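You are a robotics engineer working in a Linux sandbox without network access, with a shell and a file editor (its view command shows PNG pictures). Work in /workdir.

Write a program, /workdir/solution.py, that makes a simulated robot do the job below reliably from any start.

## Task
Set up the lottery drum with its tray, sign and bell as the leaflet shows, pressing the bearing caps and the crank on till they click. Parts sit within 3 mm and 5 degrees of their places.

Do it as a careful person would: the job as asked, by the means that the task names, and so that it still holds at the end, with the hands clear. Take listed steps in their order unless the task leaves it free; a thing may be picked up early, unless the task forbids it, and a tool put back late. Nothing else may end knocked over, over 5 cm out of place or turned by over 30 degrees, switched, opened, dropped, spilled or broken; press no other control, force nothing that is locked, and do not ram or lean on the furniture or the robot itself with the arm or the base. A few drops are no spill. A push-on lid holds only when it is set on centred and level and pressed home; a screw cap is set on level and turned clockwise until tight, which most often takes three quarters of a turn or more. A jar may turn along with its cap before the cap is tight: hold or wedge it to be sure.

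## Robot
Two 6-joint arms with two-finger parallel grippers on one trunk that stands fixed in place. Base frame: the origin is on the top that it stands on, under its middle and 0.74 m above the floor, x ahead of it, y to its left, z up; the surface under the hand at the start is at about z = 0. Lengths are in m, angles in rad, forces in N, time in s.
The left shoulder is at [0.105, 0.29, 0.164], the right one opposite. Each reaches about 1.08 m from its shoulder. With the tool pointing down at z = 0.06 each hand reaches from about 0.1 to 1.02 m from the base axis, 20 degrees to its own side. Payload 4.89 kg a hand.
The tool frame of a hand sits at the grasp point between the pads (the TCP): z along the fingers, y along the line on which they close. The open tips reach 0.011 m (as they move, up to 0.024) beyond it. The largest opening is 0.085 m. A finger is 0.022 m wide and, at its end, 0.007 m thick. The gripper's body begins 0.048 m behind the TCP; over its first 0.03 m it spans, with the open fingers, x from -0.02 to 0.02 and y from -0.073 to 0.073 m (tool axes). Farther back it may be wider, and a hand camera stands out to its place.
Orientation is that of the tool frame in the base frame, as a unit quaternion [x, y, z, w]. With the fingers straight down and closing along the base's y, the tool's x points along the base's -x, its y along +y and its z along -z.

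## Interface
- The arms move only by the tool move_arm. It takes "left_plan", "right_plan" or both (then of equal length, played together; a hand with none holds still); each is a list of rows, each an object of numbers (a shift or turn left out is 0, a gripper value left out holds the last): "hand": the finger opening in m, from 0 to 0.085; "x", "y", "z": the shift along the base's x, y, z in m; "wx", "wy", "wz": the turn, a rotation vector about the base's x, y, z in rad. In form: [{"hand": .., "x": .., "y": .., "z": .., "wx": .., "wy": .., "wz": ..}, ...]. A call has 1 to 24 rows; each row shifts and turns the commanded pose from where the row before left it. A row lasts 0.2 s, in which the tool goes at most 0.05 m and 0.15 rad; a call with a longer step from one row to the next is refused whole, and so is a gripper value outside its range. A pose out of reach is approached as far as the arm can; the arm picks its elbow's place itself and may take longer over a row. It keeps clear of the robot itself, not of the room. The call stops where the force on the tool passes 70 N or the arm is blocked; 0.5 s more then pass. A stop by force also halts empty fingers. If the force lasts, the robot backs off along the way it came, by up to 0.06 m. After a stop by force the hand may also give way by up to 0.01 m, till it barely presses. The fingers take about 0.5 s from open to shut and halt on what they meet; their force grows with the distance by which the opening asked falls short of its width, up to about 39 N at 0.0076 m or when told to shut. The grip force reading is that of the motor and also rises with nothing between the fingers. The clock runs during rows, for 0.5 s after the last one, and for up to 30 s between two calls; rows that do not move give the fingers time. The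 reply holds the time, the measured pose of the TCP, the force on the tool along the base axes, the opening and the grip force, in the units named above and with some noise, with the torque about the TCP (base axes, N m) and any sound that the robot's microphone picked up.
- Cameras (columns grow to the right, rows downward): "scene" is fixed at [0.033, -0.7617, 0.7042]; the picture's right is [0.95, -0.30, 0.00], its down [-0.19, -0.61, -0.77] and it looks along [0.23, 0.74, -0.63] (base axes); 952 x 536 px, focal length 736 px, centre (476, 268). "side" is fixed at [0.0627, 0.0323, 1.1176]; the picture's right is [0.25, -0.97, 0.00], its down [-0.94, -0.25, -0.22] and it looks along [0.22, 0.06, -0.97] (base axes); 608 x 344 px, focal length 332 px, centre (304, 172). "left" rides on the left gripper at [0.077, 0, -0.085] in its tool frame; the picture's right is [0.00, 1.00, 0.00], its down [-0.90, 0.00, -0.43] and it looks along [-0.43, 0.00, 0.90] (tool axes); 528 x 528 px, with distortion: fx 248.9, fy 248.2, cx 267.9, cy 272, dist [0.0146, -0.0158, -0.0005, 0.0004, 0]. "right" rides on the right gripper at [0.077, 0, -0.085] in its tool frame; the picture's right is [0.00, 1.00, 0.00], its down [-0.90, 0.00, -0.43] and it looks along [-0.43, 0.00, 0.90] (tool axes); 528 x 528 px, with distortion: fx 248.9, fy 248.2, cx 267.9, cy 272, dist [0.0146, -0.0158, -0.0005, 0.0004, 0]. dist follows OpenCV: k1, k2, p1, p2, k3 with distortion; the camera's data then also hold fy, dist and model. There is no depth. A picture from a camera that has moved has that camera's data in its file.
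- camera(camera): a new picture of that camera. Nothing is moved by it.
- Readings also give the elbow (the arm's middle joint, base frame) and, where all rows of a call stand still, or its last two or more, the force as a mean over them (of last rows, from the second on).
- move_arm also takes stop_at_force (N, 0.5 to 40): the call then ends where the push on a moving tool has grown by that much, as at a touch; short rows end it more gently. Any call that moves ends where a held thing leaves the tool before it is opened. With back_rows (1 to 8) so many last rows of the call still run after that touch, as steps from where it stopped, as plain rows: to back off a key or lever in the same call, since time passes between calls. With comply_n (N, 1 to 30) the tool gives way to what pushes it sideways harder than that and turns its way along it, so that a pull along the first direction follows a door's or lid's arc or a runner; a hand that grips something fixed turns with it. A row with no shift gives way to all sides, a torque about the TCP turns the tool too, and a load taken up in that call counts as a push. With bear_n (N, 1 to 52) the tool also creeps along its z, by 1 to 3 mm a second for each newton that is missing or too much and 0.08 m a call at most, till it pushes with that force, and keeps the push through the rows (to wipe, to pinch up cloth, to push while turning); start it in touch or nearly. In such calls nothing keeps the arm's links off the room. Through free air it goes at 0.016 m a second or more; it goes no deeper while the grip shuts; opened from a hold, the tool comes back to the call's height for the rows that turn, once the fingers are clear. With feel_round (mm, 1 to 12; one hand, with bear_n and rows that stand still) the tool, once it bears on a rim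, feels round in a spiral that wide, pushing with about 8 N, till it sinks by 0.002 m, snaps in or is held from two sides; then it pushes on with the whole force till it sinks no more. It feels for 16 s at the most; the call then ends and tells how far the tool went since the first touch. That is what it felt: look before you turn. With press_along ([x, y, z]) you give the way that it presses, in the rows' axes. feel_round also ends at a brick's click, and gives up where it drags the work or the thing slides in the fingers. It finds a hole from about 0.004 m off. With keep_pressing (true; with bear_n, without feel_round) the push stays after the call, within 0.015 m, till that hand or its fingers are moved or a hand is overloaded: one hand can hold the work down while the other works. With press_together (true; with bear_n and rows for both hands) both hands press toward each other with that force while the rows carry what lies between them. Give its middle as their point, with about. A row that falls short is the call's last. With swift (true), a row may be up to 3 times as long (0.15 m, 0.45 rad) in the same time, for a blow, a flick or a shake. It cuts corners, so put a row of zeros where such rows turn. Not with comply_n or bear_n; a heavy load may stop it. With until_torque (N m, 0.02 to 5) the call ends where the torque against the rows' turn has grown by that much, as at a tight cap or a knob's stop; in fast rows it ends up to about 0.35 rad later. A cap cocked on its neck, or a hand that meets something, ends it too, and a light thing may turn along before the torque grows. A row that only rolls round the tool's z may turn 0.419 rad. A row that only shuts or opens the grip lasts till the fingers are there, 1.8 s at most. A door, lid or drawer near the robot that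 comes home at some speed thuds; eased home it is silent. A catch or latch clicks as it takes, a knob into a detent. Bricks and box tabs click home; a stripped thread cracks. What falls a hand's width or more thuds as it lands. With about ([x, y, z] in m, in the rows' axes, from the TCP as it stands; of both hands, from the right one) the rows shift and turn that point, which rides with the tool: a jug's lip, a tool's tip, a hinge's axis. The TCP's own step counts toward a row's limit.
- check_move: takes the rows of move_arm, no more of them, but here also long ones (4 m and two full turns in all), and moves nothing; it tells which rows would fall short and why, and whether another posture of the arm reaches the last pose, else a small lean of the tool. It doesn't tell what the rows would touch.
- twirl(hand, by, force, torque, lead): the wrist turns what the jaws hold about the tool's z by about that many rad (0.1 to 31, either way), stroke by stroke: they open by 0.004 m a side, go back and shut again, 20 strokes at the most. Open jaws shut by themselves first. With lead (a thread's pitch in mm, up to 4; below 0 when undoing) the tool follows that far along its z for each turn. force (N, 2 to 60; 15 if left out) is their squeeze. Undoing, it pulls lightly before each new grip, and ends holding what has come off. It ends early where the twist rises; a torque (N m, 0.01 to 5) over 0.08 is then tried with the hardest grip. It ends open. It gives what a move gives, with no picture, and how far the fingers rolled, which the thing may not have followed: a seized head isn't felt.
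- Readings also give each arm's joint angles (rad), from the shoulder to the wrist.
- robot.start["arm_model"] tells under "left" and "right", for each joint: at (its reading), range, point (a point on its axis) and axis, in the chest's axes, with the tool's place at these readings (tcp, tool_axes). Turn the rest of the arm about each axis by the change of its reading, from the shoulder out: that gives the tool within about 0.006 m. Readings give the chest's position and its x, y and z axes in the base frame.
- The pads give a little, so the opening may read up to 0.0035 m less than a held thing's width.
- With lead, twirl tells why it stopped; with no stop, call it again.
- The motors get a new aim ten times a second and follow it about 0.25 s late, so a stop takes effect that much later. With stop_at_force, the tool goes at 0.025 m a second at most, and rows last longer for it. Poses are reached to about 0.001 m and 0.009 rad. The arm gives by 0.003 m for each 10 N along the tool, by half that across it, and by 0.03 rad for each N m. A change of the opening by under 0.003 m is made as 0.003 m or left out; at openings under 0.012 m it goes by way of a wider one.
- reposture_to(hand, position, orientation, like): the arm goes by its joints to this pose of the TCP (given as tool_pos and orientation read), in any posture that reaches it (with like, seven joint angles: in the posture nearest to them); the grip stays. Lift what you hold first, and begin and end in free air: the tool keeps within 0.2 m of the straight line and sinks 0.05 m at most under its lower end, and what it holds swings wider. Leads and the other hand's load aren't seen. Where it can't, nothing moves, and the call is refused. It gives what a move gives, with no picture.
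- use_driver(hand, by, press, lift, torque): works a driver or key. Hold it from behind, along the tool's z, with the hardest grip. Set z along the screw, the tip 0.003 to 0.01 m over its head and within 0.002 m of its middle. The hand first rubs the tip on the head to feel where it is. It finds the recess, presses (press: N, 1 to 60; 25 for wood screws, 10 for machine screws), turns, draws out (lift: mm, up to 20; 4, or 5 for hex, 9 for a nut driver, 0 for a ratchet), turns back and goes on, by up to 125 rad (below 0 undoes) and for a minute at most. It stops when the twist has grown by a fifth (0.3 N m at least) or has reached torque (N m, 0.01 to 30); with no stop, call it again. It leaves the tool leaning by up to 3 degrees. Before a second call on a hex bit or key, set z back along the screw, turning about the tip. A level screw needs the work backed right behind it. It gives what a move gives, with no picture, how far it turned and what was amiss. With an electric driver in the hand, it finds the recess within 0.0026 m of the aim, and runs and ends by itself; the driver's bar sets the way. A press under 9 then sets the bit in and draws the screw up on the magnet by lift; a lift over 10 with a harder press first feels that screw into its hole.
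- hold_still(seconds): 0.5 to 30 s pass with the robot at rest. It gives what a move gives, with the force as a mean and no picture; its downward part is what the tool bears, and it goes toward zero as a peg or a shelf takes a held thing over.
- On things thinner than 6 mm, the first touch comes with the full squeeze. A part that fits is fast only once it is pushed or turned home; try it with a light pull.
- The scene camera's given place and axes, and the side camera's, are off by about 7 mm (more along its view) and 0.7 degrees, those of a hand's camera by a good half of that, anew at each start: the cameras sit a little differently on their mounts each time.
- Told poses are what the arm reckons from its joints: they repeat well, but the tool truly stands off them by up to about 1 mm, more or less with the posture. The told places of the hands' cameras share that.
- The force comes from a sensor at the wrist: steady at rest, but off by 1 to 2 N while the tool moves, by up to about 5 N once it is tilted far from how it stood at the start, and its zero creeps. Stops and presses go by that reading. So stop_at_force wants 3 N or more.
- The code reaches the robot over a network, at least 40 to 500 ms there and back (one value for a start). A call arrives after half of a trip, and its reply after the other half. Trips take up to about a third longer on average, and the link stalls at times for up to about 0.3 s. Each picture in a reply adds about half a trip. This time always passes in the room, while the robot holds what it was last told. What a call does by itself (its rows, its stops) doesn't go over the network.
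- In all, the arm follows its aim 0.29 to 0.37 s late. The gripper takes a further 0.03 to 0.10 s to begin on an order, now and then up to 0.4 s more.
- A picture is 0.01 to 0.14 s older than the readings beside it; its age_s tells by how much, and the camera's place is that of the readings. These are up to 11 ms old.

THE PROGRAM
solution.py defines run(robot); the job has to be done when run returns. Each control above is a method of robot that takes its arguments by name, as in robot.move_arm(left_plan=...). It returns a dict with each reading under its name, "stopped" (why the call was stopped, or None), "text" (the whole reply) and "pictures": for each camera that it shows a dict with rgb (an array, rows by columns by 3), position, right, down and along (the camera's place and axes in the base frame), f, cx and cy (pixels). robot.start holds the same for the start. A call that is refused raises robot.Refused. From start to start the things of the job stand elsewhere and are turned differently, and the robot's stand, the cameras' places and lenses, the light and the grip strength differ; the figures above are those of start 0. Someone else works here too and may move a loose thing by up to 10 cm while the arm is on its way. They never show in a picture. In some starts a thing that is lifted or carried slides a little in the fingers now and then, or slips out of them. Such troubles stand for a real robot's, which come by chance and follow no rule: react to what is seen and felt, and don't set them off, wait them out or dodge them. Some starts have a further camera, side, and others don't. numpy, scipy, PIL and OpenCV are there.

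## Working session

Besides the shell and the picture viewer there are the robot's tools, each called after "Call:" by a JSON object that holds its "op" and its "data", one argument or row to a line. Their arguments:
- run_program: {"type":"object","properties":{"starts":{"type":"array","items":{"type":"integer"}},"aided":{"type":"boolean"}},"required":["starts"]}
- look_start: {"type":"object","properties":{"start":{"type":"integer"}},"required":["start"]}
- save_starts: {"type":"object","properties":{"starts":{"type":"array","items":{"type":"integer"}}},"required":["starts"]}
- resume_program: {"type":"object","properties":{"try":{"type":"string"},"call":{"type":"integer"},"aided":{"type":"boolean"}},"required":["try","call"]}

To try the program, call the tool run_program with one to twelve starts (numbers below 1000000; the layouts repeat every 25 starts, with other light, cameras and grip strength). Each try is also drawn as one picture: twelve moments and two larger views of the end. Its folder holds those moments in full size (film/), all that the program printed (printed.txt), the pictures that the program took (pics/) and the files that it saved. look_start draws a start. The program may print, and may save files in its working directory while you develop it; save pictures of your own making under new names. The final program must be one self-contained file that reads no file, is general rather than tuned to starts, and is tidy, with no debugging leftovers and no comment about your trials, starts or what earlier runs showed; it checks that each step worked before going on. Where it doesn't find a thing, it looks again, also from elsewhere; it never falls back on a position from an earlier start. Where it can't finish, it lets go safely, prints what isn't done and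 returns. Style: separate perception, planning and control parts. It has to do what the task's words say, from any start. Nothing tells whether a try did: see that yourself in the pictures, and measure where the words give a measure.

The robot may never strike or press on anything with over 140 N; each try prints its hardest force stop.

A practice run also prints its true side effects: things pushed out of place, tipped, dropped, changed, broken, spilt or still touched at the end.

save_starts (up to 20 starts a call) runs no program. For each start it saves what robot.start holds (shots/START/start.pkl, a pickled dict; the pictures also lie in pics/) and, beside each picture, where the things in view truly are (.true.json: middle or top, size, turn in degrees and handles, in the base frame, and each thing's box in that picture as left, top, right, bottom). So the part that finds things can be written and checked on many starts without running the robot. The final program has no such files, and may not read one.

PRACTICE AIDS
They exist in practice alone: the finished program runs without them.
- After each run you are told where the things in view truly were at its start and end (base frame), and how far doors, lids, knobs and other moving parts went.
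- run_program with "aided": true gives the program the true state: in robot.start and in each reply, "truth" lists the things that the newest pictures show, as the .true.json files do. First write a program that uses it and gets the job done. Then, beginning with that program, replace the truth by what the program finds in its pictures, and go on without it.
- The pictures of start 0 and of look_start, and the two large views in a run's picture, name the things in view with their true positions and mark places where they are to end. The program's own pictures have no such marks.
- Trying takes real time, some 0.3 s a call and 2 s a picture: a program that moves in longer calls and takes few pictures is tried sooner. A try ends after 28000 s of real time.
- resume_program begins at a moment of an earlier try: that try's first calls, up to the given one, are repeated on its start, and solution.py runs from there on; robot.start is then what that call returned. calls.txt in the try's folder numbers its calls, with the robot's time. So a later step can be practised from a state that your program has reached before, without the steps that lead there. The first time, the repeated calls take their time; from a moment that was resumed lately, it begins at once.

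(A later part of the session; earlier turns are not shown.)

```bash
cd /workdir; ls; wc -l src/*; cat src/a_geometry.py src/b_parts.py
```

```text
build.py
pics
runs
shots
solution.py
src
start0
tmp
  212 src/a_geometry.py
  122 src/b_parts.py
  102 src/c_robot.py
  354 src/d_perception.py
  276 src/e_planning.py
  106 src/f_control.py
 1172 total
"""Sets up the lottery drum: posts, tray, drum, bearing caps, crank, sign, bell.

The file has five parts: geometry and the parts' shapes, perception, planning,
control, and the job itself.  Lengths are in metres, poses are 4x4 matrices.
"""
import functools
import itertools
from collections import namedtuple

import cv2
import numpy as np
from scipy.spatial import ConvexHull
from scipy.spatial.transform import Rotation

# =============================================================================
# Geometry
# =============================================================================

MM = 0.001
DEG = np.pi / 180
X, Y, Z = np.eye(3)


def unit(v):
    v = np.asarray(v, float)
    return v / np.maximum(np.linalg.norm(v, axis=-1, keepdims=True), 1e-12)


def frame(rotation=None, origin=(0, 0, 0)):
    pose = np.eye(4)
    if rotation is not None:
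        pose[:3, :3] = rotation
    pose[:3, 3] = origin
    return pose


def shift(x=0.0, y=0.0, z=0.0):
    return frame(None, (x, y, z))


def turn(vector, about=(0, 0, 0)):
    """The pose that turns by a rotation vector about a point."""
    rotation = cv2.Rodrigues(np.asarray(vector, float))[0]
    return frame(rotation, about - rotation @ np.asarray(about, float))


def twist(six):
    """The pose of a shift (first three numbers) and a turn (last three)."""
    return shift(*six[:3]) @ turn(six[3:])


def inverse(pose):
    return frame(pose[:3, :3].T, -pose[:3, :3].T @ pose[:3, 3])


def place(pose, points):
    return np.asarray(points, float) @ pose[:3, :3].T + pose[:3, 3]


def rotation_between(start, end):
    """The rotation vector, in the outer axes, from one pose to another."""
    return Rotation.from_matrix(end[:3, :3] @ start[:3, :3].T).as_rotvec()


def gap(one, other):
    """Distance and angle between two poses."""
    return np.linalg.norm(one[:3, 3] - other[:3, 3]), np.linalg.norm(rotation_between(one, other))


def heading(pose):
    return np.arctan2(pose[1, 0], pose[0, 0])


def slant(pose):
    """How far a pose's z axis is from pointing straight down."""
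    return np.arccos(np.clip(-pose[2, 2], -1, 1))


def wrap(angle):
    return (angle + np.pi) % (2 * np.pi) - np.pi


class Solid:
    """A convex body of one colour: its corners, face planes and edges."""

    def __init__(self, corners, colour=None):
        self.corners = np.asarray(corners, float)
        self.colour = colour
        hull = ConvexHull(self.corners)
        planes = hull.equations
        _, first = np.unique(np.round(planes, 5) + 0.0, axis=0, return_index=True)
        self.normals, self.offsets = planes[first, :3], planes[first, 3]
        self.triangles = self.corners[hull.simplices]
        self.triangle_normals = planes[:, :3]
        self.edges = []
        for i, neighbours in enumerate(hull.neighbors):
            for k, j in enumerate(neighbours):
                if i < j and planes[i, :3] @ planes[j, :3] < 0.9999:
                    a, b = self.corners[np.delete(hull.simplices[i], k)]
                    self.edges.append((a, b, planes[i, :3], planes[j, :3]))

    def distance(self, points):
        """Signed distance to the nearest face plane; never more than the true distance."""
        return (points @ self.normals.T + self.offsets).max(axis=-1)

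    def crossed(self, points, eye):
        """Which of the sight lines from the points to the eye pass through the body."""
        at_point = points @ self.normals.T + self.offsets + 0.15 * MM
        at_eye = self.normals @ eye + self.offsets + 0.15 * MM
        slope = at_point - at_eye
        share = at_point / np.where(np.abs(slope) < 1e-12, 1e-12, slope)
        enters = np.where(slope >= 0, share, 0.0).max(axis=1)
        leaves = np.where(slope < 0, share, 1.0).min(axis=1)
        return np.maximum(enters, 0.0) < np.minimum(leaves, 1.0)


def box(xs, ys, zs, colour=None):
    """A box from its ranges in millimetres."""
    return Solid(np.array(list(itertools.product(xs, ys, zs)), float) * MM, colour)


def plate(outline, thickness, colour):
    """A flat piece in the x-z plane from its outline in millimetres."""
    return Solid(np.array([(x, y, z) for x, z in outline for y in (-thickness / 2, thickness / 2)]) * MM, colour)


def turned(profile, colour, axis=2, centre=(0, 0, 0), sides=24):
    """A body of revolution from (place along the axis, radius) pairs in millimetres."""
    angles = (np.arange(sides) + 0.5) * 2 * np.pi / sides
    corners = np.array([(r * np.cos(a), r * np.sin(a), h) for h, r in profile for a in angles])
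    return Solid((np.roll(corners, axis + 1, axis=1) + centre) * MM, colour)


def outline(points, normal):
    """The edges of a closed line, in millimetres, drawn on or cut into a face."""
    points = np.asarray(points, float) * MM
    return [(a, b, normal, normal) for a, b in zip(points, np.roll(points, -1, axis=0))]


def rectangle(x, y, width, depth, z):
    return outline([(x + i * width / 2, y + j * depth / 2, z) for i, j in ((-1, -1), (1, -1), (1, 1), (-1, 1))], Z)


class Shape:
    """A rigid thing made of solids, with sample points on its edges and its surface."""

    def __init__(self, solids, lines=(), spacing=2.5 * MM):
        self.solids = solids
        self.corners = np.vstack([solid.corners for solid in solids])
        self.low, self.high = self.corners.min(axis=0), self.corners.max(axis=0)
        self.centre = (self.low + self.high) / 2
        self.radius = np.linalg.norm(self.corners - self.centre, axis=1).max()
        self._sample_edges(lines, spacing)
        self._sample_surface(spacing)
        points = np.vstack([self.corners, self.edge_points, self.skin])
        self.probes = points[np.unique(np.round(points / (6 * MM)), axis=0, return_index=True)[1]]

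    def _buried(self, points, owner, depth):
        others = [solid.distance(points) < -depth for solid in self.solids if solid is not owner]
        return np.any(others, axis=0) if others else np.zeros(len(points), bool)

    def _sample_edges(self, lines, spacing):
        rows, self.edge_colours = [], []
        sources = [(solid, edge) for solid in self.solids for edge in solid.edges] + [(None, line) for line in lines]
        for solid, (a, b, left, right) in sources:
            length = np.linalg.norm(b - a)
            if length < 0.4 * spacing:
                continue
            count = max(1, int(length / spacing))
            points = a + (np.arange(count)[:, None] + 0.5) / count * (b - a)
            rounded = solid is not None and left @ right > np.cos(35 * DEG)
            if solid is not None:
                points = points[~self._buried(points, solid, -0.01 * MM)]
            rows += [np.r_[point, unit(b - a), left, right, rounded] for point in points]
            self.edge_colours += [solid.colour if solid else ""] * len(points)
        rows = np.array(rows)
        self.edge_points, self.edge_ways = rows[:, 0:3], rows[:, 3:6]
        self.edge_faces, self.edge_rounded = (rows[:, 6:9], rows[:, 9:12]), rows[:, 12] > 0
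        self.edge_colours = np.array(self.edge_colours)

    def _sample_surface(self, spacing):
        random = np.random.default_rng(0)
        points, normals, colours = [], [], []
        for solid in self.solids:
            a, b, c = solid.triangles.transpose(1, 0, 2)
            areas = np.linalg.norm(np.cross(b - a, c - a), axis=1) / 2
            count = int(areas.sum() / (1.6 * spacing) ** 2) + 4
            picks = np.searchsorted(np.cumsum(areas), (np.arange(count) + 0.5) / count * areas.sum())
            found = np.einsum("nk,nkd->nd", random.dirichlet(np.ones(3), count), solid.triangles[picks])
            keep = ~self._buried(found, solid, -0.01 * MM)
            points.append(found[keep])
            normals.append(solid.triangle_normals[picks][keep])
            colours += [solid.colour] * int(keep.sum())
        self.skin, self.skin_normals, self.skin_colours = np.vstack(points), np.vstack(normals), np.array(colours)

    def distance(self, points):
        return np.min([solid.distance(points) for solid in self.solids], axis=0)

    def within(self, points, reach):
        """Which points lie within reach of the bounding box."""
        return np.all((points > self.low - reach) & (points < self.high + reach), axis=-1)

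    def hides(self, points, eye):
        """Which points the shape hides from an eye; a solid that holds the eye hides nothing."""
        sights = unit(points - eye)
        aside = np.linalg.norm(np.cross(sights, self.centre - eye), axis=1)
        near, hidden = np.flatnonzero(aside < self.radius), np.zeros(len(points), bool)
        for solid in self.solids if len(near) else []:
            if solid.distance(eye) > 6 * MM:
                hidden[near] |= solid.crossed(points[near], eye)
        return hidden


# =============================================================================
# The kit: shapes in millimetres.  The base's x runs along the axle to the crank.
# =============================================================================

BASE_TOP = 22.0
POST_X, AXLE_Y, AXLE_Z = 39.0, 35.0, 118.0
POST_HEIGHT = 116.0
SIGN_AT, TRAY_AT, BELL_AT = (-88.0, 40.0), (0.0, -74.0), (-86.0, -70.0)
RACK_TOP, RACK_PITCH = 24.0, 55.0
CRANK_THROW = 46.0


def _octagon(apothem, x):
    radius = apothem / np.cos(22.5 * DEG)
    return [(x, radius * np.cos(a), radius * np.sin(a)) for a in (22.5 + 45 * np.arange(8)) * DEG]


def _moved(shape, pose):
    return [Solid(place(pose, solid.corners), solid.colour) for solid in shape.solids]


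def _on_leaflet(corners, colour, proud=0.2):
    """A patch of print, given along and up the leaning sheet."""
    sheet = shift(-96.5 * MM, 0, 2 * MM) @ turn(30 * DEG * Y)
    return Solid(place(sheet, np.array([(x, -u, v) for u, v in corners for x in (-proud, 3.0)]) * MM), colour)


BASE = Shape(
    [box((-125, 125), (-110, 110), (0, BASE_TOP), "brown"),
     turned([(BASE_TOP, 17.5), (26, 17), (31, 13)], "black", centre=(*BELL_AT, 0))],
    rectangle(-POST_X, AXLE_Y, 13, 41, BASE_TOP) + rectangle(POST_X, AXLE_Y, 13, 41, BASE_TOP)
    + rectangle(*SIGN_AT, 51, 7, BASE_TOP) + rectangle(*TRAY_AT, 72, 52, BASE_TOP), spacing=4 * MM)
POST = Shape(
    [plate([(-34, 0), (34, 0), (15, 91), (-15, 91)], 12, "wood"),
     plate([(-20, -16), (20, -16), (20, 0), (-20, 0)], 12, "wood")]
    + [plate([(5.5 * s, 91), (15 * s, 91), (15 * s, 114.5), (13.5 * s, POST_HEIGHT), (7.5 * s, POST_HEIGHT),
              (5.5 * s, 113)], 12, "wood") for s in (-1, 1)])
SIGN = Shape(
    [plate([(-25, -14), (25, -14), (25, 81), (20, 86), (-20, 86), (-25, 81)], 6, "card")],
    [edge for s in (-1, 1) for edge in outline([(-22, 3 * s, 5), (22, 3 * s, 5), (22, 3 * s, 79), (-22, 3 * s, 79)], s * Y)])
RACK = Shape([box((-42.5, 42.5), (-80, 80), (0, RACK_TOP), "rack")], spacing=4 * MM)
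RACK_PLACES = {"post 1": shift(0, -RACK_PITCH * MM, RACK_TOP * MM), "post 2": shift(0, 0, RACK_TOP * MM),
               "sign": shift(0, RACK_PITCH * MM, RACK_TOP * MM)}
FULL_RACK = Shape(RACK.solids + _moved(POST, RACK_PLACES["post 1"]) + _moved(POST, RACK_PLACES["post 2"])
                  + _moved(SIGN, RACK_PLACES["sign"]), spacing=4 * MM)
TRAY = Shape([box((-35, 35), (-25, 25), (0, 20), "red")], rectangle(0, 0, 64, 44, 20))
DRUM = Shape(
    [Solid(np.array(_octagon(69.3, -27) + _octagon(69.3, 27)) * MM, "wood"),
     Solid(np.array(_octagon(63.5, -27.1) + _octagon(63.5, 27.1)) * MM, "red"),
     box((-18, 18), (-20, 20), (60, 69.5), "gold"),
     turned([(-32, 9), (32, 9)], "gold", axis=0),
     turned([(-48, 5), (64.5, 5), (66, 3.7)], "steel", axis=0)], spacing=3.5 * MM)
CAP = Shape([box((-18.5, 18.5), (-9.5, 9.5), (0, 22), "black")], spacing=2 * MM)
CRANK = Shape(
    [turned([(0, 11), (24, 11)], "black", axis=0),
     box((18, 24), (-6.5, 6.5), (-CRANK_THROW - 6, 0), "black"),
     turned([(24, 7.5), (29, 10.5), (52, 10.5), (56, 8)], "red", axis=0, centre=(0, 0, -CRANK_THROW))], spacing=2 * MM)
BELL = Shape(
    [turned([(0, 24.5), (2, 24), (10, 19.5)], "gold"),
     turned([(10, 19.5), (32, 16), (37, 13), (40, 7)], "gold"),
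     turned([(40, 4.5), (80, 8), (90, 7.5), (96, 5)], "handle")])
LEAFLET = Shape(
    [_on_leaflet([(-210, 0), (210, 0), (210, 303), (-210, 303)], "white", 0.0),
     _on_leaflet([(-198, 216), (-141, 194), (-106, 221), (-163, 243)], "brown"),
     _on_leaflet([(-146, 35), (-90, 13), (-56, 42), (-112, 50)], "brown"),
     _on_leaflet([(63, 13), (91, 13), (91, 81), (63, 81)], "brown"),
     _on_leaflet([(113, 13), (141, 13), (141, 81), (113, 81)], "brown"),
     _on_leaflet([(29, 226), (56, 214), (72, 233), (42, 243)], "red")], spacing=8 * MM)


# A grip: the point between the pads, the line on which they close, the width there (mm), how far the
# fingertips may go beyond the point (mm, best first), and what the grip costs compared with the best one.
Grip = namedtuple("Grip", "point axis width depths cost")
# A kind of part: its shape, its grips, the turns that leave it looking the same, and the poses it can rest in.
Kind = namedtuple("Kind", "shape grips twins rests")


def _resting(shape, *turns):
    """The poses of a shape lying on z = 0, middle over the origin, after each of some turns."""
    poses = [turn(np.array(vector) * DEG) for vector in turns]
    return [shift(*-place(pose, shape.centre)[:2], -place(pose, shape.corners)[:, 2].min()) @ pose for pose in poses]


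SAME, HALF_TURN = np.eye(4), turn(np.pi * Z)
KINDS = {
    "base": Kind(BASE, [], [SAME], [SAME]),
    "leaflet": Kind(LEAFLET, [], [SAME], [SAME]),
    "rack": Kind(RACK, [], [SAME, HALF_TURN], [SAME]),
    "post": Kind(POST, [Grip((0, 0, 94), Y, 12, (20,), 0), Grip((0, 0, 100), X, 30, (8, 4, 1), 0.5)],
                 [SAME, HALF_TURN], _resting(POST, (90, 0, 0))),
    "sign": Kind(SIGN, [Grip((0, 0, 64), Y, 6, (18,), 0), Grip((0, 0, 66), X, 50, (10, 2, -3, -6), 0.5)],
                 [SAME, HALF_TURN], _resting(SIGN, (90, 0, 0))),
    "tray": Kind(TRAY, [Grip((0, 0, 13), Y, 50, (4, 0), 0), Grip((0, 0, 13), X, 70, (4, 0), 0.4)],
                 [SAME, HALF_TURN], _resting(TRAY, (0, 0, 0), (180, 0, 0), (90, 0, 0), (0, 90, 0))),
    "drum": Kind(DRUM, [Grip((0, 0, 0), X, 54, (-31, -38), 0)],
                 [SAME], _resting(DRUM, *[(45 * k, 0, 0) for k in range(8)])),
    "cap": Kind(CAP, [Grip((0, y, 13), X, 37, (7, 3), abs(y) / 20) for y in (0, -4, 4)] + [Grip((0, 0, 13), Y, 19, (7, 3), 1)],
                [SAME, HALF_TURN], _resting(CAP, (0, 0, 0), (90, 0, 0), (180, 0, 0), (0, 90, 0))),
    "crank": Kind(CRANK, [Grip((42, 0, -CRANK_THROW), Z, 21, (7, 4, 2), 0)],
                  [SAME], _resting(CRANK, (-90, 0, 0), (90, 0, 0))),
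    "bell": Kind(BELL, [Grip((0, 0, 78), np.array([np.cos(a), np.sin(a), 0]), 16, (16, 6, 0), 0) for a in np.arange(6) * 30 * DEG],
                 [turn(a * Z) for a in np.arange(4) * 90 * DEG], _resting(BELL, (0, 0, 0), (101.5, 0, 0))),
}


def _seat(x, y, z, quarter_turns=0):
    return shift(x * MM, y * MM, z * MM) @ turn(quarter_turns * 90 * DEG * Z)


# The leaflet's steps in order: each part, its kind, and its place on the base.
STEPS = {
    "post 1": ("post", _seat(-POST_X, AXLE_Y, BASE_TOP, 1)),
    "post 2": ("post", _seat(POST_X, AXLE_Y, BASE_TOP, 1)),
    "tray": ("tray", _seat(*TRAY_AT, BASE_TOP - 6)),
    "drum": ("drum", _seat(0, AXLE_Y, AXLE_Z)),
    "cap 1": ("cap", _seat(-POST_X, AXLE_Y, 126, 1)),
    "cap 2": ("cap", _seat(POST_X, AXLE_Y, 126, 1)),
    "crank": ("crank", _seat(50, AXLE_Y, AXLE_Z)),
    "sign": ("sign", _seat(*SIGN_AT, BASE_TOP)),
    "bell": ("bell", _seat(*BELL_AT, BASE_TOP)),
}
```

```bash
cd /workdir; cat src/c_robot.py src/f_control.py
```

```text
# =============================================================================
# The robot: its joints, its links as balls and its gripper as solids
# =============================================================================

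HANDS = ("left", "right")
OTHER = {"left": "right", "right": "left"}
MIRROR = {"left": np.array([1.0, -1.0, 1.0, 1.0]), "right": np.ones(4)}
ARM_FOOT = np.array([0.06, -0.42, 0.0])
SHOULDER_HEIGHT, UPPER_ARM, FOREARM, WRIST_LINK, TOOL_LENGTH = 0.164, 0.425, 0.3922, 0.1, 0.242
UPPER_ARM_SIDE, FOREARM_SIDE, WRIST_SIDE = 0.138, 0.007, 0.134
JOINT_LOW = np.array([-2.85, -1.55, 0.25, -1.05, 0.35, -2.92])
JOINT_HIGH = np.array([2.85, 1.85, 2.72, 4.65, 2.79, 2.92])
WIDEST = 0.085
DOWN = np.diag([-1.0, 1.0, -1.0, 1.0])
CAMERA = shift(0.077, 0, -0.085) @ turn(-25.5 * DEG * Y) @ turn(90 * DEG * Z)

# Balls along the arm: from which joint to which, how many, and their radius.
LINKS = ((0, 0, 1, 0.08), (0, 1, 4, 0.066), (1, 2, 3, 0.066), (2, 3, 9, 0.056), (3, 4, 3, 0.066),
         (4, 5, 10, 0.047), (5, 6, 4, 0.05), (6, 7, 3, 0.05), (7, 8, 3, 0.046))
LINK_OF_BALL = np.concatenate([[index] * count for index, (_, _, count, _) in enumerate(LINKS)])
BALL_RADII = np.array([link[3] for link in LINKS])[LINK_OF_BALL]


def mirrored(hand, poses):
    return poses * MIRROR[hand] * MIRROR[hand][:, None]


def forward(hand, joints):
    """The tool's poses and the centres of the arm's balls for rows of joint angles."""
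    pan, lift, bend, pitch, yaw, roll = np.atleast_2d(joints).T[:, :, None]
    ahead, aside = np.cos(pan) * X + np.sin(pan) * Y, np.cos(pan) * Y - np.sin(pan) * X

    def leaning(angle):
        return np.sin(angle) * ahead + np.cos(angle) * Z

    link = leaning(lift + bend + np.pi / 2 - pitch)
    along = np.cos(yaw) * aside + np.sin(yaw) * np.cross(aside, link)
    across = -np.cos(roll) * link - np.sin(roll) * np.cross(along, link)
    chain = np.cumsum(np.broadcast_arrays(
        ARM_FOOT, SHOULDER_HEIGHT * Z, UPPER_ARM_SIDE * aside, UPPER_ARM * leaning(lift),
        (FOREARM_SIDE - UPPER_ARM_SIDE) * aside, FOREARM * leaning(lift + bend),
        (WRIST_SIDE - FOREARM_SIDE) * aside, WRIST_LINK * link, 0.075 * along), axis=0)
    poses = np.tile(np.eye(4), (len(pan), 1, 1))
    poses[:, :3] = np.stack([across, np.cross(along, across), along, chain[7] + TOOL_LENGTH * along], axis=2)
    balls = [chain[a] + share * (chain[b] - chain[a]) for a, b, count, _ in LINKS for share in np.linspace(0, 1, count)]
    return mirrored(hand, poses), np.stack(balls, axis=1) * MIRROR[hand][:3]


def joints_for(hand, pose):
    """The elbow-up joint angles for a pose of the tool, or None where it is out of reach."""
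    pose = mirrored(hand, pose)
    along = pose[:3, 2]
    wrist = pose[:3, 3] - TOOL_LENGTH * along - ARM_FOOT - SHOULDER_HEIGHT * Z
    reach = np.hypot(*wrist[:2])
    if reach < WRIST_SIDE + 0.02:
        return None
    pan = np.arctan2(wrist[1], wrist[0]) - np.arcsin(WRIST_SIDE / reach)
    ahead, aside = np.array([np.cos(pan), np.sin(pan), 0]), np.array([-np.sin(pan), np.cos(pan), 0])
    link = unit(np.cross(along, aside))
    out, up = (wrist - WRIST_LINK * link) @ np.c_[ahead, Z]
    cosine = (out ** 2 + up ** 2 - UPPER_ARM ** 2 - FOREARM ** 2) / (2 * UPPER_ARM * FOREARM)
    if abs(cosine) > 1:
        return None
    bend = np.arccos(cosine)
    lift = np.arctan2(out, up) - np.arctan2(FOREARM * np.sin(bend), UPPER_ARM + FOREARM * cosine)
    pitch = 1.8 + wrap(lift + bend + np.pi / 2 - np.arctan2(link @ ahead, link[2]) - 1.8)
    roll = np.arctan2(-np.cross(along, link) @ pose[:3, 0], -link @ pose[:3, 0])
    joints = np.array([pan, lift, bend, pitch, np.arccos(np.clip(along @ aside, -1, 1)), roll])
    return joints if np.all((joints > JOINT_LOW) & (joints < JOINT_HIGH)) else None


def fingertip(opening):
    """How far the fingertips reach beyond the TCP."""
    return 57.15 * MM * np.sqrt(1 - (opening / 2 / (57.15 * MM) - 0.1045) ** 2) - 32.6 * MM


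@functools.lru_cache(maxsize=None)
def _gripper(opening):
    half, tip = opening / 2, fingertip(opening * MM) / MM
    widest = 61 + 12 * opening / 85
    pieces = (([(half, tip), (half + 7, tip), (half + 13, tip - 9), (half + 13, tip - 42), (half, tip - 42)], 11.2),
              ([(half + 2, tip - 38), (half + 14, tip - 38), (half + 31, tip - 44), (half + 31, tip - 58),
                (half + 2, tip - 58)], 16),
              ([(half + 2, tip - 48), (half + 31, tip - 48), (widest, -62), (widest, -92), (12, -92), (8, -75)], 20))
    solids = [Solid(np.array([(x, side * y, z) for y, z in points for x in (-depth, depth)]) * MM)
              for points, depth in pieces for side in (-1, 1)]
    palm = [(i * x, j * y, z) for x, y, z in ((15, 26, -48), (21, 42, -72), (26, 42, -100)) for i in (-1, 1) for j in (-1, 1)]
    solids += [Solid(np.array(palm) * MM), turned([(-170, 40), (-98, 40)], None, sides=12),
               box((-53, -28), (-18, 18), (-121, -83)), box((35, 99), (-18, 18), (-122, -86))]
    return Shape(solids, spacing=8 * MM)


def gripper(opening):
    return _gripper(int(round(opening / MM)))


MAST = Shape(
    [turned([(0, 52), (52, 52)], None, sides=12), turned([(52, 25), (90, 25)], None, sides=12),
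     box((-118, 77), (-42, 42), (86, 107)),
     Solid(np.array([(x + i, j, z) for x, z in ((0, 100), (-140, 1120)) for i in (-24, 24) for j in (-24, 24)]) * MM)],
    spacing=20 * MM)

# =============================================================================
# Control
# =============================================================================

ROW_KEYS = ("x", "y", "z", "wx", "wy", "wz")
MOST_ROWS, LONGEST_ROW, WIDEST_TURN = 24, 0.045, 0.14


class Trouble(Exception):
    """A step has not gone as it should."""


class Arms:
    """Moves the arms and keeps their readings and the poses that they were last told."""

    def __init__(self, robot):
        self.robot = robot
        self.reading = robot.start
        self.aim = {hand: self.pose(hand) for hand in HANDS}
        self.clicks = 0

    def pose(self, hand):
        rotation = Rotation.from_quat(self.reading[hand + "_orientation"]).as_matrix()
        return frame(rotation, self.reading[hand + "_tool_pos"])

    def joints(self, hand):
        exact = joints_for(hand, self.pose(hand))
        told = np.delete(self.reading[hand + "_joint angles"], 2)
        return exact if exact is not None and np.abs(exact - told).max() < 0.05 else told

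    def force(self, hand):
        return np.array(self.reading[hand + "_wrist_force"])

    def opening(self, hand):
        return float(np.clip(self.reading[hand + "_width"], 0, WIDEST))

    def picture(self, hand):
        return self.robot.camera(camera=hand)["pictures"][hand]

    def play(self, plans, opening=None, **options):
        """Takes each hand through its list of poses, a row for each.  Tells why it stopped early, if it did."""
        rows = {}
        for hand, poses in plans.items():
            steps = [np.r_[b[:3, 3] - a[:3, 3], rotation_between(a, b)] for a, b in zip([self.aim[hand]] + poses, poses)]
            rows[hand] = [dict(zip(ROW_KEYS, map(float, step))) for step in steps]
            if opening is not None:
                rows[hand][0]["hand"] = float(opening)
        for first in range(0, max(map(len, rows.values())), MOST_ROWS):
            call = {hand + "_plan": rows[hand][first:first + MOST_ROWS] for hand in rows}
            self.reading = self.robot.move_arm(**call, **options)
            self.clicks += "click" in self.reading["text"]
            if self.reading["stopped"]:
                self.aim.update({hand: self.pose(hand) for hand in plans})
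                return self.reading["stopped"]
        self.aim.update({hand: poses[-1] for hand, poses in plans.items()})
        return None

    def follow(self, hand, poses, rooms, opening=None):
        """Goes along a planned way, the slower the less room there is."""
        picked, last = [], self.aim[hand]
        for index, pose in enumerate(poses):
            if index + 1 < len(poses):
                distance, angle = gap(last, poses[index + 1])
                share = np.clip(rooms[max(0, index - 2):index + 5].min() / FAR, 0.3, 1.0)
                if distance < share * LONGEST_ROW and angle < share * WIDEST_TURN:
                    continue
            picked += _rows_to(last, pose, LONGEST_ROW)
            last = pose
        self._arrive(hand, self.play({hand: picked}, opening))

    def straight(self, hand, target, step=0.02, opening=None):
        """Goes straight to a pose through free air."""
        self._arrive(hand, self.play({hand: _rows_to(self.aim[hand], target, step)}, opening))

    def _arrive(self, hand, stopped):
        distance, angle = gap(self.aim[hand], self.pose(hand))
        if distance > 1.5 * MM or angle > 0.7 * DEG:
            self.aim[hand] = self.pose(hand)
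        if stopped or distance > 6 * MM or angle > 3 * DEG:
            raise Trouble(f"the {hand} hand did not get there ({stopped or 'it fell short'})")

    def feel(self, hand, target, force, step=0.004):
        """Goes straight toward a pose until it is pushed back with a force.  Tells whether it was."""
        return bool(self.play({hand: _rows_to(self.aim[hand], target, step)}, stop_at_force=force))

    def set_fingers(self, hand, opening):
        self.play({hand: [self.aim[hand]] * 2}, opening)

    def rest(self, hand):
        self.play({hand: [self.aim[hand]] * 2})

    def settle(self, hand, target, point):
        """Nudges the hand until a point that it carries reads where a pose of the tool would have it."""
        for _ in range(4):
            error = place(target, point) - place(self.pose(hand), point)
            if np.linalg.norm(error) < 0.3 * MM:
                return
            self.play({hand: [shift(*error) @ self.aim[hand]] * 2})


def _rows_to(start, end, step):
    distance, angle = gap(start, end)
    count = max(1, int(np.ceil(max(distance / step, angle / min(WIDEST_TURN, 5 * step)))))
    way, spin = end[:3, 3] - start[:3, 3], rotation_between(start, end)
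    return [shift(*way * share) @ turn(spin * share, start[:3, 3]) @ start for share in np.arange(1, count + 1) / count]
```

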